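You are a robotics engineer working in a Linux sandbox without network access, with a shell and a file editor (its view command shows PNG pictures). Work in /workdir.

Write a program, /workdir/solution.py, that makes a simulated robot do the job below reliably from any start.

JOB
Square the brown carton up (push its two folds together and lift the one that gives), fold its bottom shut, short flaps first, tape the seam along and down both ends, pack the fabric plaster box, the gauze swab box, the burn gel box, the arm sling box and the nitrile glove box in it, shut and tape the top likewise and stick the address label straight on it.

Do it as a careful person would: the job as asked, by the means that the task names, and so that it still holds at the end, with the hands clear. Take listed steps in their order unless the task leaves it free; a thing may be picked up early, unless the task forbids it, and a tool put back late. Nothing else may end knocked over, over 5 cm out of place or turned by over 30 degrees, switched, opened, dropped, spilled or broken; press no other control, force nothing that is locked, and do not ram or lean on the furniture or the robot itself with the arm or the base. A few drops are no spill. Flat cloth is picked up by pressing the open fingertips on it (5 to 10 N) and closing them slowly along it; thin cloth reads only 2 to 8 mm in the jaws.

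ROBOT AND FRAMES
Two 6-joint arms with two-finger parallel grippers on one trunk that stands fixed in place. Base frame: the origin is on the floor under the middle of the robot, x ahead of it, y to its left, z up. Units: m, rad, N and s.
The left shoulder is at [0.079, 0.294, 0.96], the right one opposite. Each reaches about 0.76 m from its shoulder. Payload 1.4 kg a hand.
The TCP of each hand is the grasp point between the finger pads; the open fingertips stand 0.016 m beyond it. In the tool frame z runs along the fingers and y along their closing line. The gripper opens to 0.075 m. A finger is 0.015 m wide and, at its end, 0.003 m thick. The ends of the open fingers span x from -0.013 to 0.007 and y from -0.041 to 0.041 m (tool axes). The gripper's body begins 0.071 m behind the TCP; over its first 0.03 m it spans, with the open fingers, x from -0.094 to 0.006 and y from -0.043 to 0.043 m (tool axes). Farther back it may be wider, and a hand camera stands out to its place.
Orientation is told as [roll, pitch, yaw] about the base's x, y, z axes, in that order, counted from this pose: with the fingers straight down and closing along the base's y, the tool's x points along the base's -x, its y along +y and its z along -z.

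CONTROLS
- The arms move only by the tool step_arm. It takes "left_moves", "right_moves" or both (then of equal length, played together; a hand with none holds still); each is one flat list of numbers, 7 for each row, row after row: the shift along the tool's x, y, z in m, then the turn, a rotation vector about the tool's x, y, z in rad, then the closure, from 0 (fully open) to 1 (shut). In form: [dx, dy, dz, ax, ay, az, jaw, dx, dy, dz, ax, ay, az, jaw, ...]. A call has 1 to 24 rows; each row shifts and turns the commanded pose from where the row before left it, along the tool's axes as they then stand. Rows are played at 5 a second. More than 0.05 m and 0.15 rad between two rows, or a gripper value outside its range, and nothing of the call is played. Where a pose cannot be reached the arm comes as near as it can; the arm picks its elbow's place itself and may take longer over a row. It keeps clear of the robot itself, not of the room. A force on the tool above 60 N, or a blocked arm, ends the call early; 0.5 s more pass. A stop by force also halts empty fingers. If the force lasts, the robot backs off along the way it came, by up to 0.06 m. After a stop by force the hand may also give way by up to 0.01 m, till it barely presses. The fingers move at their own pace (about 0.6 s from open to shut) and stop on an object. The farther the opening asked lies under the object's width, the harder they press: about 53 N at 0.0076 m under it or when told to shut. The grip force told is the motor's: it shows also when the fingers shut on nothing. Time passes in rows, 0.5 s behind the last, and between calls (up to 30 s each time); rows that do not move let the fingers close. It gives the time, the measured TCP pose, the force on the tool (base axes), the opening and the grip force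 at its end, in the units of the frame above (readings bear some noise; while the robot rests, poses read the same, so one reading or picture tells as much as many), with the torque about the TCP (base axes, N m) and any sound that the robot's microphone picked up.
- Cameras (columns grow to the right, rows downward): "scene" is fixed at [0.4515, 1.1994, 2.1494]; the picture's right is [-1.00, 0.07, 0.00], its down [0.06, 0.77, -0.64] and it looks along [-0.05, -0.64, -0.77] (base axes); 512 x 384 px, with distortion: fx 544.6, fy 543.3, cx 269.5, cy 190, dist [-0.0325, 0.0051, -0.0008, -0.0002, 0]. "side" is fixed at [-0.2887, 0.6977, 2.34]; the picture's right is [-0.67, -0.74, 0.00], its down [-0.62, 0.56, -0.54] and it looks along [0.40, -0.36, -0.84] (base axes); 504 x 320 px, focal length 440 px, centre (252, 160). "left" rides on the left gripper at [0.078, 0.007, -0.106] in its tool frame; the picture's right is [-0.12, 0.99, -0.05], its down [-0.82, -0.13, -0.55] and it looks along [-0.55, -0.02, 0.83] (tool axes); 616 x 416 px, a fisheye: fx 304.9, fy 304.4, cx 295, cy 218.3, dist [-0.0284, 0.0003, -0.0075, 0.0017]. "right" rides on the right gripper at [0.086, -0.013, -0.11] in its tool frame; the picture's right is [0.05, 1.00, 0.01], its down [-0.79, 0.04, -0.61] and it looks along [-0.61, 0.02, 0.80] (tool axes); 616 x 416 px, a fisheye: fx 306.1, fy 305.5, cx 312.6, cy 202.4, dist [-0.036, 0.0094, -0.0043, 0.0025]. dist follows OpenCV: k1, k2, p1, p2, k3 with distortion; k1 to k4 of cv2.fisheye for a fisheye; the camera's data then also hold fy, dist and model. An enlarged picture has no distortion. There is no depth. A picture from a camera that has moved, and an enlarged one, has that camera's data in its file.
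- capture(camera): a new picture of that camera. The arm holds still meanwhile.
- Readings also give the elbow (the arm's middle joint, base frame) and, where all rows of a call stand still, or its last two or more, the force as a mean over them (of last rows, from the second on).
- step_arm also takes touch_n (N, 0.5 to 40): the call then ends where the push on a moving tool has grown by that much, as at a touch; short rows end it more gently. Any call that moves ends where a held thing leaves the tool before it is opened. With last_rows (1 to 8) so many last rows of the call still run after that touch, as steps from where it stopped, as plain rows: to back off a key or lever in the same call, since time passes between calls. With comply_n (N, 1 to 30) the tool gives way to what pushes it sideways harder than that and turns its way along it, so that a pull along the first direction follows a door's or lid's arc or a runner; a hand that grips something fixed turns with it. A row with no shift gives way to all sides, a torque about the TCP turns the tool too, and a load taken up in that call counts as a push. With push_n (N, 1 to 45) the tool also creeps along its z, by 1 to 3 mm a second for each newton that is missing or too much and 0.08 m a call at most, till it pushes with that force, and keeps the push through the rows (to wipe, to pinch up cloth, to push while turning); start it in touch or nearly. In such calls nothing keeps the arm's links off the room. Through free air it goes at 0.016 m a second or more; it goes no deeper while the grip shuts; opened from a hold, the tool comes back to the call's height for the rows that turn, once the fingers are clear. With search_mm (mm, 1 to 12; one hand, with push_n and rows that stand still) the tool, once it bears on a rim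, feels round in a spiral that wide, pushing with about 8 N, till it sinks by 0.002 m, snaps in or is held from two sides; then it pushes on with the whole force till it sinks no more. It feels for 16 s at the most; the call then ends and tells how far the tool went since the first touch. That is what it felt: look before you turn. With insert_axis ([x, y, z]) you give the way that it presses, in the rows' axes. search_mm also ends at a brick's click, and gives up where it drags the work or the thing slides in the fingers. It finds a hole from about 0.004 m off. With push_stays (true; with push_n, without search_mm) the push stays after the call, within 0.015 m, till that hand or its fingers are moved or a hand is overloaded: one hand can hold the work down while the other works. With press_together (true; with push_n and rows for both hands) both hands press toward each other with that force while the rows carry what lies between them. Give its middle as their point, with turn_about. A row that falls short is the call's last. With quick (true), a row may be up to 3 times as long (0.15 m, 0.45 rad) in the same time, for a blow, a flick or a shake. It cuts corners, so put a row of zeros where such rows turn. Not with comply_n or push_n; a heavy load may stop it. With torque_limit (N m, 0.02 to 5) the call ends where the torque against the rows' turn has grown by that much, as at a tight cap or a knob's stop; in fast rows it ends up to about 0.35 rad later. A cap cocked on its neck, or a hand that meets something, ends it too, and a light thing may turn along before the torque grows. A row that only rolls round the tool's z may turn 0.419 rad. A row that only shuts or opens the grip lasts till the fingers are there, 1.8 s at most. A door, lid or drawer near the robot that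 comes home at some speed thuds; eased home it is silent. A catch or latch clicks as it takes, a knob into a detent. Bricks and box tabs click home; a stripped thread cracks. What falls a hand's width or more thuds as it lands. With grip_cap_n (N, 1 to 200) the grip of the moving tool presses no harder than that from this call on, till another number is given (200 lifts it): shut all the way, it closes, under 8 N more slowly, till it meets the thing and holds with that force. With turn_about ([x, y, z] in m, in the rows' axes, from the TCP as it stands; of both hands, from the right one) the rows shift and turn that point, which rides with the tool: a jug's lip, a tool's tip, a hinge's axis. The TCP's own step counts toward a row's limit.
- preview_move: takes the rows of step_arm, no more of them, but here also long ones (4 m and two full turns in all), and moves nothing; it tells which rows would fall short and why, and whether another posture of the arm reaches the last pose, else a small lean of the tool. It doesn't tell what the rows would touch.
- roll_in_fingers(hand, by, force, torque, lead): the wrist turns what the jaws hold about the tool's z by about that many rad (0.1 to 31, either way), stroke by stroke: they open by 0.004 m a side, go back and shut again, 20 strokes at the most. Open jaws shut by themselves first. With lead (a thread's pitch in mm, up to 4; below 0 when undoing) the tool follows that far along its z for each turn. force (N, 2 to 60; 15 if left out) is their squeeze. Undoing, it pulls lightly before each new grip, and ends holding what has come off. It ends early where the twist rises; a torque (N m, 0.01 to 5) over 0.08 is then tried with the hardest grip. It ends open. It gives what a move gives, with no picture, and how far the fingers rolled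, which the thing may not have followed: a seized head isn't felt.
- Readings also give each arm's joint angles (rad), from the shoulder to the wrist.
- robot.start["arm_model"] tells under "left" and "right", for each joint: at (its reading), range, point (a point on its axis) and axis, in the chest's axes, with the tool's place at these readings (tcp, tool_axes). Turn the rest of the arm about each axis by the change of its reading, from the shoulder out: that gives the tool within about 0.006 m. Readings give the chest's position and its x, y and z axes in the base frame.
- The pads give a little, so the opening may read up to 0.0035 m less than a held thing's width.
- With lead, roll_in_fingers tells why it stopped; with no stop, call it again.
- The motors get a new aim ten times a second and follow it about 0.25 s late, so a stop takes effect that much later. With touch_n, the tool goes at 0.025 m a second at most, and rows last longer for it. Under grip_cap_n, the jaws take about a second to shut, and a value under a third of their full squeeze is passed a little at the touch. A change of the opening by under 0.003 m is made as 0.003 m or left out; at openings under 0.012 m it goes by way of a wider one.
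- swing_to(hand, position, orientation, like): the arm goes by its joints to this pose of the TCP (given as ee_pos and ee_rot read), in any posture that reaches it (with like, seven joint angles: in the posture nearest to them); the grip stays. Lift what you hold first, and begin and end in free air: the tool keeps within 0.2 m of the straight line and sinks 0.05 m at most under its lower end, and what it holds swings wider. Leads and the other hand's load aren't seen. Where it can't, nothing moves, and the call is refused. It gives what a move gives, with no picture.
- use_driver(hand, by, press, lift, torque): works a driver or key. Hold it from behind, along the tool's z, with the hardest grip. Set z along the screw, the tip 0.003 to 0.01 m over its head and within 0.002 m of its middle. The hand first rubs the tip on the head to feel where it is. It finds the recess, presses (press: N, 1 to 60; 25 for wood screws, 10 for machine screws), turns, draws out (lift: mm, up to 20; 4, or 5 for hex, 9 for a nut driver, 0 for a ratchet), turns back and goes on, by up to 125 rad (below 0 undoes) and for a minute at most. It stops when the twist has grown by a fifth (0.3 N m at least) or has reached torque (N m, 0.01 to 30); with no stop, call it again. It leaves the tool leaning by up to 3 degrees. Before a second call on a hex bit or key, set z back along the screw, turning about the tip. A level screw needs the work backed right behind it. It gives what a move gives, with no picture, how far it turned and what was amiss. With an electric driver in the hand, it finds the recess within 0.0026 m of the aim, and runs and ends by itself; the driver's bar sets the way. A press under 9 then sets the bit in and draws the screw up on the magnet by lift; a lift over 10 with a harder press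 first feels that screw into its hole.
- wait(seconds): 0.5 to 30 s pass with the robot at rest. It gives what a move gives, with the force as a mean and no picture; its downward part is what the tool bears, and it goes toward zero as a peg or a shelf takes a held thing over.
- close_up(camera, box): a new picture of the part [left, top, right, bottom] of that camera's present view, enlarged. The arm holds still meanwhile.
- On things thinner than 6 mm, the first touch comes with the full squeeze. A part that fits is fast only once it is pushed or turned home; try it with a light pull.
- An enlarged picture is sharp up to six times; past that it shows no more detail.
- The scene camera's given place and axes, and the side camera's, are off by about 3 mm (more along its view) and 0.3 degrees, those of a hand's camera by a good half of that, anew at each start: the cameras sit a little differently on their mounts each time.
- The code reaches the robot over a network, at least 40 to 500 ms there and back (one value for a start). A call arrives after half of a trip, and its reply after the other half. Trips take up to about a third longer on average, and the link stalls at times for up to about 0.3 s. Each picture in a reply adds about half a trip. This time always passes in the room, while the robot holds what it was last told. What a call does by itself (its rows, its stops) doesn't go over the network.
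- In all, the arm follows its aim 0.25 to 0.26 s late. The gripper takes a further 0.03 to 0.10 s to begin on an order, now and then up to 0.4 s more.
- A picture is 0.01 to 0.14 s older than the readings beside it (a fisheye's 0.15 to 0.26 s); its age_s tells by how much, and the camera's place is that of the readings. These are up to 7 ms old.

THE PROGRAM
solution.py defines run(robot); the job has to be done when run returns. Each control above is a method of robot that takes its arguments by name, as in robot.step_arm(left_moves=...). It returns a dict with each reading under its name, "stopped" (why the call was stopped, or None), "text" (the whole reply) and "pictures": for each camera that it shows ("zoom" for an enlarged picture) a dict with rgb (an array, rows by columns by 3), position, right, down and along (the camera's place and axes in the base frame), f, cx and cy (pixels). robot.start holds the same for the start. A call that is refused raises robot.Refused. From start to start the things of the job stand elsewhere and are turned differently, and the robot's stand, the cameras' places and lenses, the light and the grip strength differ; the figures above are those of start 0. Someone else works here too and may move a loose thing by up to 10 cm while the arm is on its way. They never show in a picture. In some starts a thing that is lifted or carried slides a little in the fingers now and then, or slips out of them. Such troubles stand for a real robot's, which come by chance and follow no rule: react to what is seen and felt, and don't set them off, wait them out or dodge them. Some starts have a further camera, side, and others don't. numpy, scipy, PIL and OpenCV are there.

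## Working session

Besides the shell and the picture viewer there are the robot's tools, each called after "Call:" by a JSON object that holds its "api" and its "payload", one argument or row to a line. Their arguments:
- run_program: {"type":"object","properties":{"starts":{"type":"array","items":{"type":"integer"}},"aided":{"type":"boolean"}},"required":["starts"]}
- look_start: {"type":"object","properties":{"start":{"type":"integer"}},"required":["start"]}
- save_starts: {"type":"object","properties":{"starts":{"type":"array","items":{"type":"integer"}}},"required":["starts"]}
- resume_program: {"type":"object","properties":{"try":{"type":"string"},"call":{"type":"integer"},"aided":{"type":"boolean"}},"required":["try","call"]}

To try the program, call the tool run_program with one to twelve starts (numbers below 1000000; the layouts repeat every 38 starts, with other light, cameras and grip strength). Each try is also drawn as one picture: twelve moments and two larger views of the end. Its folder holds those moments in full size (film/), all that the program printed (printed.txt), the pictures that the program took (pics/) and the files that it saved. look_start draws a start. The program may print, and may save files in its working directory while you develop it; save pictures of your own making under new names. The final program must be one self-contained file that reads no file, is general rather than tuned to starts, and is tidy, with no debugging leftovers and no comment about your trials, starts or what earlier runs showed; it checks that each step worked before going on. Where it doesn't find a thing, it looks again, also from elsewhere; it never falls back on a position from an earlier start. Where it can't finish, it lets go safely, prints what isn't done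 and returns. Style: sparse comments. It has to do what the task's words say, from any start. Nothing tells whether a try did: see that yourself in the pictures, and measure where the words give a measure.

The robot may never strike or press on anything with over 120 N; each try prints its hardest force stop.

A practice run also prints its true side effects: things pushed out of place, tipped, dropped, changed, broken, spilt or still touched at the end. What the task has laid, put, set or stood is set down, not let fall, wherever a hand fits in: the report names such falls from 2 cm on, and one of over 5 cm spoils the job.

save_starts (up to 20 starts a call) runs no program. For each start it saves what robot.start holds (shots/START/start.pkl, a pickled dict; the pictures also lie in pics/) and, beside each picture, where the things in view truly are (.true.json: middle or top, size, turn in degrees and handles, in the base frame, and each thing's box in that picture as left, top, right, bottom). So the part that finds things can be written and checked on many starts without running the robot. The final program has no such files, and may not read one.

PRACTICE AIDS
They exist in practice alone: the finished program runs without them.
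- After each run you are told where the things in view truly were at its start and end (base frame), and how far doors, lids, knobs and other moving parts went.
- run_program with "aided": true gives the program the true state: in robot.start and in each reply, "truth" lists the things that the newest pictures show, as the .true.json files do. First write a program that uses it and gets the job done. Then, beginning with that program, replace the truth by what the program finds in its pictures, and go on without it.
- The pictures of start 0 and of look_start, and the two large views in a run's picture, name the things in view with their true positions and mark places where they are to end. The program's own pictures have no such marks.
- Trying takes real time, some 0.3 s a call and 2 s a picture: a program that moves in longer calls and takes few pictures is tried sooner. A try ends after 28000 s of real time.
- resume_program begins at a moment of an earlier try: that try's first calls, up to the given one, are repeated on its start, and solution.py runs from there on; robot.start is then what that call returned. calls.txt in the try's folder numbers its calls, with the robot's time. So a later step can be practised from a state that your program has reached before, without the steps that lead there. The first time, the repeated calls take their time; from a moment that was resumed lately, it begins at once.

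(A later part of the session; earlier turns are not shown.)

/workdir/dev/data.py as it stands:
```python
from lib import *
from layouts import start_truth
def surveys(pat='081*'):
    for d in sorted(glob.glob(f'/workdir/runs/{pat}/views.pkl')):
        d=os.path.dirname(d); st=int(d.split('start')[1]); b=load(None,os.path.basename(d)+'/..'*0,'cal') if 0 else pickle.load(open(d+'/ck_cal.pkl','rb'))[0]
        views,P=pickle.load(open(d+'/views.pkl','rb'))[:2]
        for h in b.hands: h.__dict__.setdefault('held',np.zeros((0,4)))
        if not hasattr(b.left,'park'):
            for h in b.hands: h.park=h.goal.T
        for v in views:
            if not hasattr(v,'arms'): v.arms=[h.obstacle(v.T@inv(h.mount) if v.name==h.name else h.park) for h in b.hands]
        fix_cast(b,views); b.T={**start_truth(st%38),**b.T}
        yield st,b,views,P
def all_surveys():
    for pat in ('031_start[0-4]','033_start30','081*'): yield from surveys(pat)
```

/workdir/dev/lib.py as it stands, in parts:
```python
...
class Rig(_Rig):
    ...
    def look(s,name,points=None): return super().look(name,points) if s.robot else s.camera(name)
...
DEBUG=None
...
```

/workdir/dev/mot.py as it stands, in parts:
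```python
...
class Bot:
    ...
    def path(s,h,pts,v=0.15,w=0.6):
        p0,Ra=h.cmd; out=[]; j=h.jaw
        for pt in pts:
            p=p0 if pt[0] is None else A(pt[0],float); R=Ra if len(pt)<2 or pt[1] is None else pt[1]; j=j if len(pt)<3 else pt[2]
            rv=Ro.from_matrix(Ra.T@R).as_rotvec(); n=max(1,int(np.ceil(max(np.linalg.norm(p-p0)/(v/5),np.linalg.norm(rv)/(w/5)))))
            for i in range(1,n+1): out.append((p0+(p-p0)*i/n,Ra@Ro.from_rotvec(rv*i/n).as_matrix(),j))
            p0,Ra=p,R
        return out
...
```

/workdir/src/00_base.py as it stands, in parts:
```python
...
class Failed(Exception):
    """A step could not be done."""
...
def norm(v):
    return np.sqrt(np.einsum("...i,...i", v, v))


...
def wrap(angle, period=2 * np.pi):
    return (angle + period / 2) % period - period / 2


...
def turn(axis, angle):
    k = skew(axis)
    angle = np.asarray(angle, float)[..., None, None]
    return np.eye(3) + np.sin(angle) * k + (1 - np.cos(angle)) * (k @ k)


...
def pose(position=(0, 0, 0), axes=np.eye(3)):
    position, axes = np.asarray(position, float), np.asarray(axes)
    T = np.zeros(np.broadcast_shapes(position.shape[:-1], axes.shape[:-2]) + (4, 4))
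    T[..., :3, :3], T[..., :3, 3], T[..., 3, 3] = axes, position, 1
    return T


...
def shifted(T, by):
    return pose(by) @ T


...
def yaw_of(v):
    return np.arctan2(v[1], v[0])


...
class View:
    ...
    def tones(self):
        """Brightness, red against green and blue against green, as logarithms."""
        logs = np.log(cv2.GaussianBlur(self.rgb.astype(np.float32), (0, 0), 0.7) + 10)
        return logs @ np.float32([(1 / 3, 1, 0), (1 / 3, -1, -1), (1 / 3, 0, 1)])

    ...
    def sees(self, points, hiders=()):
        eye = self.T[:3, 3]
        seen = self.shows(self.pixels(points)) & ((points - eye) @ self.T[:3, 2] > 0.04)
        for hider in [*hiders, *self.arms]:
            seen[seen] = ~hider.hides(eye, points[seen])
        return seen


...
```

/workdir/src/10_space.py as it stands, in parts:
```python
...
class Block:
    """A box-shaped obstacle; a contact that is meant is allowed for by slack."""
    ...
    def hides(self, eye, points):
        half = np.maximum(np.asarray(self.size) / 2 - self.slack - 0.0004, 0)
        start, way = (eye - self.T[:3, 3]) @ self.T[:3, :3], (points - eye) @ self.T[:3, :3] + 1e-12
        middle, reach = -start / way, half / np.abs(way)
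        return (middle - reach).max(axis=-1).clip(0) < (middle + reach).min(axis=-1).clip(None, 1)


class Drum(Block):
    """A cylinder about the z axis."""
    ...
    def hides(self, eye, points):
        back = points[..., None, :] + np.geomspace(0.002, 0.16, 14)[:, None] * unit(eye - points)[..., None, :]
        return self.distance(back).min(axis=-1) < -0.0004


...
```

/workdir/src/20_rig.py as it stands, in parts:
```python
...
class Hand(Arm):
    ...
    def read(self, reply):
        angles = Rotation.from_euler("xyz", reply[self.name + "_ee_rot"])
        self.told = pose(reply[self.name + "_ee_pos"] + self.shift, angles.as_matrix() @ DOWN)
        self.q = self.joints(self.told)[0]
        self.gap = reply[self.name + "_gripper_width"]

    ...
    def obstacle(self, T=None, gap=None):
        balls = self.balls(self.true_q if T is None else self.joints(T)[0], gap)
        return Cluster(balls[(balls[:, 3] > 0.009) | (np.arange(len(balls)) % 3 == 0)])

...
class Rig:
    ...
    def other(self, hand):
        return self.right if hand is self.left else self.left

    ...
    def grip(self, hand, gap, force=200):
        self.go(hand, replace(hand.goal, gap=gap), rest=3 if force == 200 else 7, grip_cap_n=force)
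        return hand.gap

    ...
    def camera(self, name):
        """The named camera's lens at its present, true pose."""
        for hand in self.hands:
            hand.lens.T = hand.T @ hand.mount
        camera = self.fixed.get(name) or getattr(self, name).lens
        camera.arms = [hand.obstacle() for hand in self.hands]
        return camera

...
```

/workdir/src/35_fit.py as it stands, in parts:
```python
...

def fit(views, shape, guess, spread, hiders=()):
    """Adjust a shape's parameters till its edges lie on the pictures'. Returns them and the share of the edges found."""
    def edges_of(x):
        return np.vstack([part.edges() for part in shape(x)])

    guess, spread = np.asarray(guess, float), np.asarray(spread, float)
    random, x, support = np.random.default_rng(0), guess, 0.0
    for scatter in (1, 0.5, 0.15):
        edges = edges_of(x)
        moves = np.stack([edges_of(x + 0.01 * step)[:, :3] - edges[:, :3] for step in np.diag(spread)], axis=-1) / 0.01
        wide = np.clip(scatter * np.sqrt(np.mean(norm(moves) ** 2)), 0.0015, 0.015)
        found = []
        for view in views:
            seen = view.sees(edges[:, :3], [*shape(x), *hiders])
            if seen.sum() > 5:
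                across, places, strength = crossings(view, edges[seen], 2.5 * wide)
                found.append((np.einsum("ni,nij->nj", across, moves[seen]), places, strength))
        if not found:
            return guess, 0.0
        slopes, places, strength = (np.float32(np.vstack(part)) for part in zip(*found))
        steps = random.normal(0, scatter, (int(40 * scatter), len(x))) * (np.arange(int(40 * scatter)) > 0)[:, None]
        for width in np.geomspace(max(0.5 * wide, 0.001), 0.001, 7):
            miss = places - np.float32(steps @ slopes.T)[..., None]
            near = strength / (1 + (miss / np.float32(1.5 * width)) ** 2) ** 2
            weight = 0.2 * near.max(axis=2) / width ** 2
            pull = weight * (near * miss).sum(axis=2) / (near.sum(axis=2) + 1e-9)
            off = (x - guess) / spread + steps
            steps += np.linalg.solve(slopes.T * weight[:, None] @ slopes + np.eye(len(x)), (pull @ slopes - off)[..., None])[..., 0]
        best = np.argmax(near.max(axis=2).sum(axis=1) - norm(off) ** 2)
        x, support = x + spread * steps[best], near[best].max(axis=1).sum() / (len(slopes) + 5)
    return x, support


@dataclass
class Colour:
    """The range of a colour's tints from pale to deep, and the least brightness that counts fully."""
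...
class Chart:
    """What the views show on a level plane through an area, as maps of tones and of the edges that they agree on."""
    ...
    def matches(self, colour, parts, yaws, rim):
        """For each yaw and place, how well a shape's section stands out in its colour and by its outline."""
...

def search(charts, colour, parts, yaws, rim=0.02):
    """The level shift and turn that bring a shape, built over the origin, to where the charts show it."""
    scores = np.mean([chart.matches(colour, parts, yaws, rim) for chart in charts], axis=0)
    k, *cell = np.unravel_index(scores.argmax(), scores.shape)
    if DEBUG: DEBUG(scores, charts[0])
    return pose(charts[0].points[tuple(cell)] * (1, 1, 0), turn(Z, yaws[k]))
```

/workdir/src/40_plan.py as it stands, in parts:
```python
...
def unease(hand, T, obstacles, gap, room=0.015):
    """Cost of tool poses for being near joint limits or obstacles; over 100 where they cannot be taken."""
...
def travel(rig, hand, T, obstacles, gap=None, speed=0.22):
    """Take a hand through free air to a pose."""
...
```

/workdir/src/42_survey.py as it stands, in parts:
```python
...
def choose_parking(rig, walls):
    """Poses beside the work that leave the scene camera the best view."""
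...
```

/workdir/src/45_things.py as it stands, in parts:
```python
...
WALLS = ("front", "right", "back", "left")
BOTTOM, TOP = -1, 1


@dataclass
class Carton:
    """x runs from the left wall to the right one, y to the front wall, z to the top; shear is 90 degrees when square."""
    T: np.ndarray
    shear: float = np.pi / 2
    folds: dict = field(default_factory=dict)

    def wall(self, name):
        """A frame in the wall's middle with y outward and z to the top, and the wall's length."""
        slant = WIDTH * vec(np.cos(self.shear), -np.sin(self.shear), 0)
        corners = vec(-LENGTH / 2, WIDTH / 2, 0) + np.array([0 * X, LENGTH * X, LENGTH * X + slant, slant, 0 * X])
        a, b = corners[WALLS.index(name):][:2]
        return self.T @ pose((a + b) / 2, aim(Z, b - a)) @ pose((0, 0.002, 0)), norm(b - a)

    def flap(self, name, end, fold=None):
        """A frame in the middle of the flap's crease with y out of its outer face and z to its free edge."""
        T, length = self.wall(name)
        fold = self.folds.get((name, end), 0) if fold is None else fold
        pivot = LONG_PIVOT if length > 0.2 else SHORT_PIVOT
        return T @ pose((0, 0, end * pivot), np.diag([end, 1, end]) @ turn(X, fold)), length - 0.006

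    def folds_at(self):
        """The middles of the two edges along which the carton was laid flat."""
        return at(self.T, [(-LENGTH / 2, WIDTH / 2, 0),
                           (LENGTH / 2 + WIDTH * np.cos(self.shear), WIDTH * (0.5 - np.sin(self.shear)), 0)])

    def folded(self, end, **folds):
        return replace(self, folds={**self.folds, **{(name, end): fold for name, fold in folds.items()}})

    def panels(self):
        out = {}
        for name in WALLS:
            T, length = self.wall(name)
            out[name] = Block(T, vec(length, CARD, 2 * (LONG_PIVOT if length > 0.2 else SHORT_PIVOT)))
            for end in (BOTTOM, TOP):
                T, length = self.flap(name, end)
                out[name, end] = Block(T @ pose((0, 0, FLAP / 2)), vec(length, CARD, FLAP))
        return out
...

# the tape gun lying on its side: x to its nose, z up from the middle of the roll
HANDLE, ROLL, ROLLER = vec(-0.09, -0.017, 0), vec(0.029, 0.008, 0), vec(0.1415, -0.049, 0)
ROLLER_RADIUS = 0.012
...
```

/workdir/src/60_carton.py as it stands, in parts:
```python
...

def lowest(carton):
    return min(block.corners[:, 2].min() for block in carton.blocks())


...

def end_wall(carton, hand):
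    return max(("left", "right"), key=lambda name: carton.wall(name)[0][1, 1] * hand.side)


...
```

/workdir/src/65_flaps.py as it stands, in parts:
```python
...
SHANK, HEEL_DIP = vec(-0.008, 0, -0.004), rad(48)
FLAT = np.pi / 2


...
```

View /workdir/view/a.png

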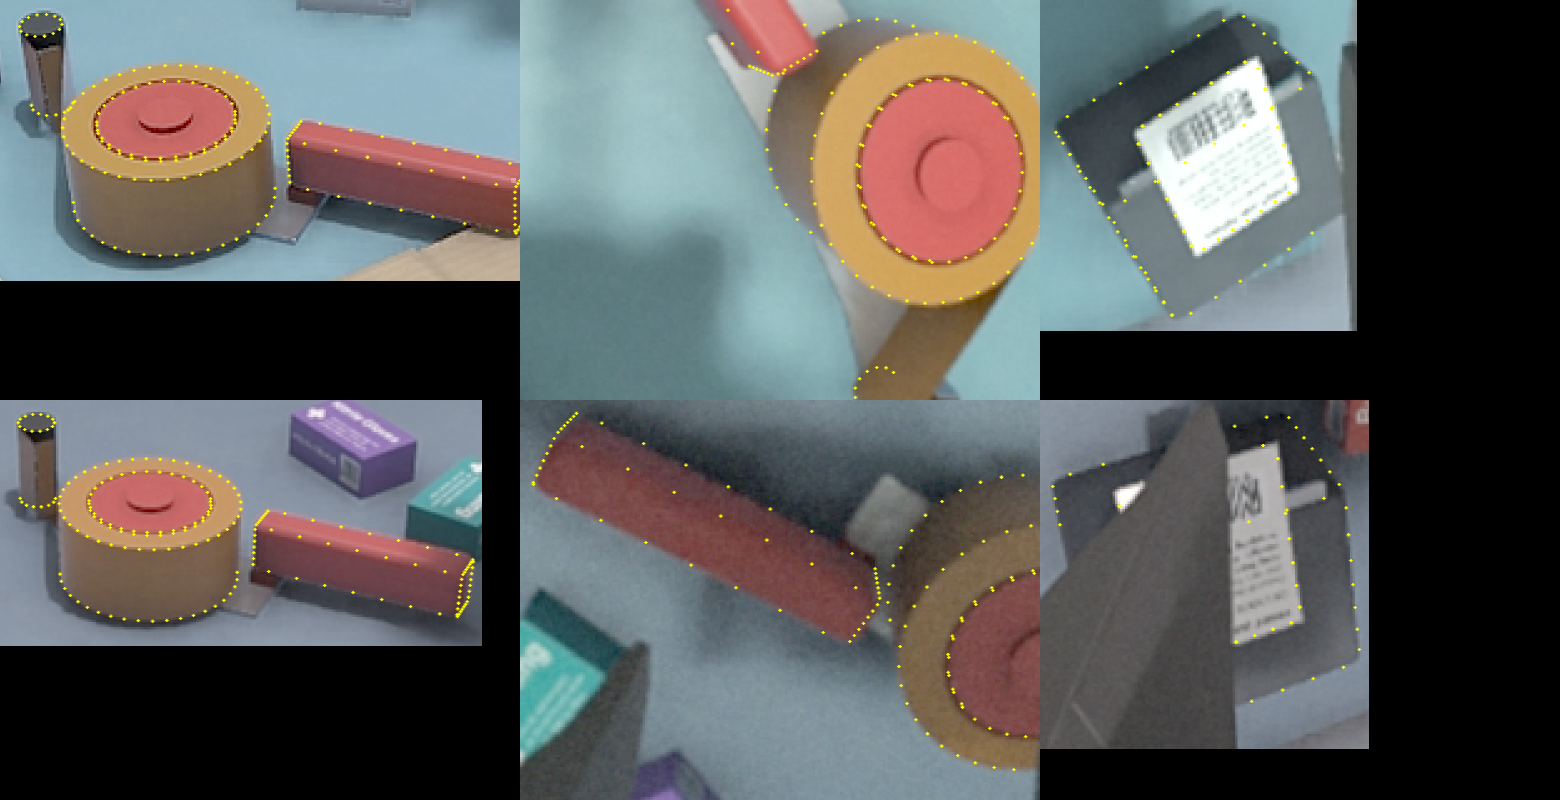

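```bash
cd /workdir && mkdir -p old6 && cp -r src dev/lib.py old6/ && python3 - <<'E'
p='src/35_fit.py'; s=open(p).read()
s=s[:s.index('def search')]+'''def search(charts, colour, parts, yaws):
    """The likeliest level shifts and turns that bring a shape, built over the origin, to where the charts show it."""
    cell, points = charts[0].cell, charts[0].points
    scores = np.mean([chart.matches(colour, parts, yaws, 4 * cell) for chart in charts], axis=0)
    for _ in range(3):
        k, *place = np.unravel_index(scores.argmax(), scores.shape)
        yield pose(points[tuple(place)] * (1, 1, 0), turn(Z, yaws[k]))
        scores[:, norm(points - points[tuple(place)]) < 4 * cell] = -1
'''
s=s.replace('''def fit(views, shape, guess, spread, hiders=()):
    """Adjust a shape's parameters till its edges lie on the pictures'. Returns them and the share of the edges found."""
    def edges_of(x):
        return np.vstack([part.edges() for part in shape(x)])

    guess, spread = np.asarray(guess, float), np.asarray(spread, float)
    random, x, support = np.random.default_rng(0), guess, 0.0
    for scatter in (1, 0.5, 0.15):
        edges = edges_of(x)
        moves = np.stack([edges_of(x + 0.01 * step)[:, :3] - edges[:, :3] for step in np.diag(spread)], axis=-1) / 0.01
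''','''def edges_of(parts):
    return np.vstack([part.edges() for part in parts])


def fit(views, thing, spread, hiders=()):
    """Vary a thing till its edges lie on the pictures'. Returns it and the share of its edges that were found."""
    random, x, support = np.random.default_rng(0), np.zeros(len(spread)), 0.0
    for scatter in (1, 0.5, 0.15):
        parts = thing.varied(x).shape()
        edges = edges_of(parts)
        moves = np.stack([edges_of(thing.varied(x + 0.01 * step).shape()) - edges for step in np.diag(spread)], axis=-1)[:, :3] / 0.01
''').replace("[*shape(x), *hiders]","[*parts, *hiders]").replace("return guess, 0.0","return thing, 0.0").replace("    return x, support\n","    return thing.varied(x), support\n")
s=s.replace("@dataclass\nclass Colour","@dataclass(frozen=True)\nclass Colour")
open(p,'w').write(s)

p='src/45_things.py'; s=open(p).read()
s=s.replace('''BOTTOM, TOP = -1, 1

''','''BOTTOM, TOP = -1, 1
FLAPS = list(product(WALLS, (BOTTOM, TOP)))
FLAT = np.pi / 2

BROWN = Colour((0.15, -0.24), (0.33, -0.52), 0.05)
WHITE = Colour((-0.01, -0.02), (0.04, -0.07), 0.05, 5.0)
RED = Colour((0.45, -0.07), (1.15, -0.15), 0.12)


def nudged(T, x):
    """Shifted by x[:3] and turned about z, y and x by as much as follows."""
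    return pose(T[:3, 3] + x[:3], exp(np.r_[x[3:6], 0, 0][2::-1]) @ T[:3, :3])


def lowest(thing):
    return min(block.corners[:, 2].min() for block in thing.blocks())


def resting(thing, T, height):
    thing = replace(thing, T=T)
    return replace(thing, T=shifted(T, (height - lowest(thing)) * Z))


@dataclass
class Thing:
    """A rigid thing: the parts that have its colour, its other parts with clear edges, and the rest of its bulk."""
    name: str
    colour: Colour
    coloured: list
    plain: list = ()
    bulk: list = ()
    T: np.ndarray = field(default_factory=pose)

    def _placed(self, parts):
        return [replace(part, T=self.T @ part.T) for part in parts]

    def painted(self):
        return self._placed(self.coloured)

    def shape(self):
        return self._placed([*self.coloured, *self.plain])

    def blocks(self):
        return self.shape() + self._placed(self.bulk)

    def varied(self, x):
        return replace(self, T=nudged(self.T, x))

    @property
    def size(self):
        return self.coloured[0].size


class Box(Thing):
    def varied(self, x):
        return replace(self, T=nudged(self.T, x[:6]), coloured=[Block(pose(), self.size * (1 + np.sum(x[6:])))])

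''')
s=s.replace('''    folds: dict = field(default_factory=dict)
''','''    folds: dict = field(default_factory=dict)
    name, colour = "carton", BROWN
''')
s=s[:s.index('\n# the tape gun lying')]+'''    shape = painted = blocks

    def varied(self, x):
        folds = {flap: self.folds.get(flap, 0) + change for flap, change in zip(FLAPS, x[5:])}
        return Carton(nudged(self.T, x[:4]), self.shear + np.sum(x[4:5]), {**self.folds, **folds})


BOXES = [Box(name, colour, [Block(pose(), vec(*size))]) for name, colour, size in (
    ("nitrile glove box", Colour((0.13, 0.28), (0.32, 0.7)), (0.077, 0.046, 0.031)),
    ("arm sling box", Colour((-0.45, 0), (-1.1, 0)), (0.077, 0.05, 0.029)),
    ("burn gel box", RED, (0.091, 0.033, 0.029)),
    ("fabric plaster box", Colour((0.27, -0.36), (0.6, -0.9)), (0.082, 0.048, 0.025)),
    ("gauze swab box", WHITE, (0.067, 0.052, 0.036)))]

# the tape gun lies on its side: x runs to its nose, z up from the middle of the roll
ROLL, ROLLER, ROLLER_RADIUS = vec(0.0355, 0.01, 0), vec(0.1415, -0.049, 0), 0.012
GUN = Thing("tape gun", RED, [Block(pose((-0.0875, -0.017, 0.001)), vec(0.127, 0.021, 0.029)), Drum(pose(ROLL), vec(0.072, 0.072, 0.048))],
            [Drum(pose(ROLL), vec(0.107, 0.107, 0.048)), Drum(pose(ROLLER - 0.002 * Z), vec(0.023, 0.023, 0.052))],
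            [Block(pose((0.11, -0.039, -0.002)), vec(0.08, 0.044, 0.054))])
LABEL = Thing("address label", WHITE, [Block(pose(), vec(0.096, 0.064, 0))])
FEEDER = Thing("label feeder", WHITE, LABEL.coloured, [Block(pose((0.039, 0, -0.038)), vec(0.106, 0.118, 0.073))])
LEAFLET = Thing("leaflet", WHITE, [Block(pose(axes=turn(Y, 0.532)) @ pose((0, 0, 0.1505)), vec(0.002, 0.42, 0.301))], (),
                [Block(pose((0.105, 0, 0.01)), vec(0.18, 0.4, 0.02))])
TABLE = Thing("table", WHITE, [Block(pose(), vec(0.541, 1.096, 0))])
'''
open(p,'w').write(s)
E
cat > src/47_bench.py <<'E'


# ---------------------------------------------------------------- finding the things

ON_TABLE = vec(0.006, 0.006, 0.0007, 0.08)


def corners_of(parts, margin=0.0):
    return np.vstack([replace(part, size=part.size + 2 * margin).corners for part in parts])


class Bench:
    """What is known of the table and the things on it."""

    def __init__(self, rig, views, points):
        self.rig, self.things, self.walls = rig, {}, []
        self.area = Block(pose((0.6, 0, 0.8)), vec(1.0, 1.9, 0.8))
        self.table = np.percentile(points[np.all(np.abs(points - (0.45, 0, 0.75)) < (0.3, 0.6, 0.15), axis=1), 2], 25) - 0.015
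        flat = Carton(pose(axes=aim(X, -Y)), rad(2))
        flat = self.discover(views, replace(flat, T=shifted(flat.T, -flat.folds_at().mean(axis=0))), 0.9, (0.006, 0.006, 0.006, 0.02))
        self.table = lowest(flat)

        chart = Chart(views, self.area, self.table, TRUNK, 0.02)
        tints = chart.tones[(chart.weights > 0.02) & (norm(chart.points - flat.T[:3, 3]) < 0.3), 1:]
        tint = np.median(tints[tints[:, 1] - tints[:, 0] > 0.12], axis=0)
        top = self.discover(views, replace(TABLE, colour=Colour(0.85 * tint, 1.3 * tint, 0.04)), 0.6, (0.01, 0.01, 0.001, 0.02))
        del self.things[top.name]
        self.area = Block(top.T, top.size + 0.8 * Z)
        self.top = Block(pose((*top.T[:2, 3], self.table - 0.05), top.T[:3, :3]), top.size + 0.1 * Z)
        self.walls = [Block(top.T @ pose(side * (top.size / 2 + 0.05)), 3 - 2.9 * np.abs(side)) for side in (X, -Y)]

        self.discover(views, LEAFLET, 0.8, (0.015, 0.015, 0.001, 0.04))
        self.discover(views, FEEDER, 1.2, (0.006, 0.006, 0.002, 0.08))
        self.discover(views, GUN, np.pi, (0.006, 0.006, 0.002, 0.05))
        for box in BOXES:
            self.discover(views, box, np.pi / 2, (0.005, 0.005, 0.002, 0.1, 0, 0, 0.03))
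        choose_parking(rig, self.walls)

    @property
    def carton(self):
        return self.things[Carton.name]

    @property
    def gun(self):
        return self.things[GUN.name]

    def note(self, thing):
        self.things[thing.name] = thing
        return thing

    def others(self, *things):
        left_out = [thing.name for thing in things]
        return [block for name, thing in self.things.items() if name not in left_out for block in thing.blocks()]

    def room(self, *things):
        """All obstacles but the given things, the table first."""
        return [self.top, *self.walls, *self.others(*things)]

    def fitted(self, views, thing, spread):
        """The thing as the pictures show it, and how sure that is: 1 is enough."""
        hiders = self.others(thing) + TRUNK
        found, support = fit(views, thing, np.asarray(spread), hiders)
        share = found.colour.share(views, found.painted(), hiders)
        if DEBUG: DEBUG(self, views, thing, found, support, share)
        return found, support / 0.27 * min(share / 0.35, 1)

    def candidates(self, views, thing, most_yaw):
        """Where on the table the thing may be, as it now stands but turned by up to so much."""
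        thing = resting(thing, pose(axes=thing.T[:3, :3]), self.table)
        corners = corners_of(thing.painted())
        radius, low, high = norm(corners[:, :2]).max(), corners[:, 2].min(), corners[:, 2].max()
        cell = 0.005 if radius < 0.18 else 0.01
        levels = np.linspace(low, high, 3) if high - low > 0.07 else [min(part.corners[:, 2].max() for part in thing.painted())]
        charts = [Chart(views, self.area, level, self.others(thing) + TRUNK, cell) for level in levels]
        for T in search(charts, thing.colour, thing.painted(), np.arange(-most_yaw, most_yaw, 1.5 * cell / radius)):
            yield replace(thing, T=T @ thing.T)

    def discover(self, views, thing, most_yaw, spread):
        """Find a thing for the first time."""
        for side in (1, -1, 0):
            found, sure = max((self.fitted(views, guess, spread) for guess in self.candidates(views, thing, most_yaw)),
                              key=lambda pair: pair[1])
            if sure >= 1:
                return self.note(found)
            if side and LEAFLET.name in self.things:
                views += self.peek(replace(found, T=pose(at(self.area.T, (0, 0.35 * side, 0.03)))))
        raise Failed("the %s is not to be found" % thing.name)

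    def pictures(self, thing, margin):
        """Enlarged pictures of a thing from the cameras that have the best view of it."""
        points, hiders = edges_of(thing.shape())[:, :3], self.others(thing) + TRUNK
        shares = {name: self.rig.camera(name).sees(points, hiders).mean() for name in (*self.rig.fixed, "left", "right")}
        views, total = [], 0.0
        for name in sorted(shares, key=lambda name: -shares[name] - 0.3 * (name in self.rig.fixed)):
            if shares[name] > 0.25 and total < 1.2:
                views.append(self.rig.look(name, corners_of(thing.shape(), margin)))
                total += shares[name]
        return [view for view in views if view]

    def peek(self, thing):
        """Bring an empty hand's camera to where it has a new view of a thing. Returns the whole picture in a list."""
        middle, points, room = thing.T[:3, 3], edges_of(thing.shape())[::3, :3], self.room()
        eyes = middle + np.array([turn(Z, bearing) @ vec(-out, 0, up) for bearing, (out, up)
                                  in product(np.arange(-1.8, 1.81, 0.45), ((0.1, 0.3), (0.22, 0.28), (0.33, 0.26)))])
        cameras = np.array([pose(eye, aim(middle - eye, Z) @ turn(Z, np.arange(12) * np.pi / 6) @ turn(X, -0.3)) for eye in eyes])
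        hidden = [np.any([hider.hides(eye, points) for hider in self.others(thing)], axis=0).mean() for eye in eyes]
        plans = []
        for hand in self.rig.hands:
            T = cameras @ inv(hand.mount)
            cost = unease(hand, T, room + TRUNK + [self.rig.other(hand).obstacle()], OPEN_WIDTH, 0.05)
            cost += (20 * vec(*hidden) + 8 * (norm(eyes - hand.lens.T[:3, 3]) < 0.12))[:, None] + 100 * hand.busy
            plans.append((cost.min(), hand, T.reshape(-1, 4, 4)[cost.argmin()]))
        cost, hand, T = min(plans, key=lambda plan: plan[0])
        if cost >= 100:
            return []
        travel(self.rig, hand, T, room)
        self.rig.grip(hand, OPEN_WIDTH)
        return [self.rig.look(hand.name)]

    def glance(self, thing, spread=ON_TABLE):
        """Look at a thing where it should be, without moving. Returns it as it is, or None."""
        found, sure = self.fitted(self.pictures(thing, 0.01 + 2 * spread[0]), thing, spread)
        return self.note(found) if sure >= 1 else None

    def find(self, *guesses, spread=ON_TABLE):
        """Find a thing again: where it should be, else anywhere on the table, else from other places."""
        for attempt in range(4):
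            if attempt:
                self.peek(guesses[0])
            found = self.glance(guesses[0], spread)
            if found:
                return found
            near = Block(pose(guesses[0].T[:3, 3]), vec(0.5, 0.5 + 0.3 * attempt, 0.1)).corners
            views = [self.rig.look(name, near) for name in self.rig.fixed] + [self.rig.look(hand.name) for hand in self.rig.hands]
            views = [view for view in views if view]
            best, sure = max((self.fitted(views, candidate, spread) for guess in guesses
                              for candidate in self.candidates(views, guess, np.pi if guess.name == GUN.name else np.pi / 2)),
                             key=lambda pair: pair[1])
            found = sure > 0.7 and self.glance(best, spread)
            if found:
                return found
        raise Failed("the %s is not to be found" % guesses[0].name)
E
python3 - <<'E'
import re
p='/workdir/src/60_carton.py'; s=open(p).read()
s=s[:s.index('def lowest')]+s[s.index('def end_wall'):]; open(p,'w').write(s)
p='/workdir/src/65_flaps.py'; s=open(p).read().replace("FLAT = np.pi / 2\n",""); open(p,'w').write(s)
p='/workdir/src/30_calib.py'; s=open(p).read().replace("nudged","moved_by"); open(p,'w').write(s)
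E
cat > dev/t_see.py <<'E'
import sys; sys.path.insert(0,'/workdir/dev')
from data import *
import lib
LOG=[]
lib.DEBUG=lambda w,views,thing,found,support,share: LOG.append((found,support,share))
Bench.peek=lambda s,t:print('PEEK',t.name) or []
ims=[]
for st,b,views,P in (all_surveys() if len(sys.argv)<2 else surveys(sys.argv[1])):
    t0=time.time(); LOG.clear()
    try: w=Bench(b,views,P)
    except Failed as e: print(st,e,[(round(s,2),round(c,2)) for f,s,c in LOG[-3:]]); continue
    out=[]
    for n,t in w.things.items():
        mine=[(s,c) for f,s,c in LOG if f is t][0]; rest=[s*min(c/.35,1) for f,s,c in LOG if f.name==n and norm((f.T-t.T)[:3,3])>.006]+[0]
        tr=b.T.get({'tape gun':'red tape gun','label feeder':'address label'}.get(n,n)); e=''
        if tr: e='%dmm%d'%(1000*norm(t.T[:3,3]-tr['centre']+(.0065,0,0)),abs(np.degrees(wrap(yaw_of(t.T[:,0])-rad(tr['yaw']),np.pi/2))))
        out.append('%s %d/%d(%d) %s'%(n[:3],mine[0]*100,mine[1]*100,100*max(rest),e))
    print(st,*out,round(time.time()-t0),sep='|')
E
python3 dev/t_see.py
```

```text
Traceback (most recent call last):
  File "/workdir/dev/t_see.py", line 10, in <module>
    try: w=Bench(b,views,P)
           ~~~~~^^^^^^^^^^^
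  File "/workdir/src/47_bench.py", line 20, in __init__
    flat = self.discover(views, replace(flat, T=shifted(flat.T, -flat.folds_at().mean(axis=0))), 0.9, (0.006, 0.006, 0.006, 0.02))
  File "/workdir/src/47_bench.py", line 81, in discover
    found, sure = max((self.fitted(views, guess, spread) for guess in self.candidates(views, thing, most_yaw)),
                  ~~~^^^^^^^^^^^^^^^^^^^^^^^^^^^^^^^^^^^^^^^^^^^^^^^^^^^^^^^^^^^^^^^^^^^^^^^^^^^^^^^^^^^^^^^^^^
  File "/workdir/src/47_bench.py", line 81, in <genexpr>
    found, sure = max((self.fitted(views, guess, spread) for guess in self.candidates(views, thing, most_yaw)),
                       ~~~~~~~~~~~^^^^^^^^^^^^^^^^^^^^^^
  File "/workdir/src/47_bench.py", line 62, in fitted
    found, support = fit(views, thing, np.asarray(spread), hiders)
                     ~~~^^^^^^^^^^^^^^^^^^^^^^^^^^^^^^^^^^^^^^^^^^
  File "/workdir/src/35_fit.py", line 51, in fit
    off = (x - guess) / spread + steps
               ^^^^^
NameError: name 'guess' is not defined
```

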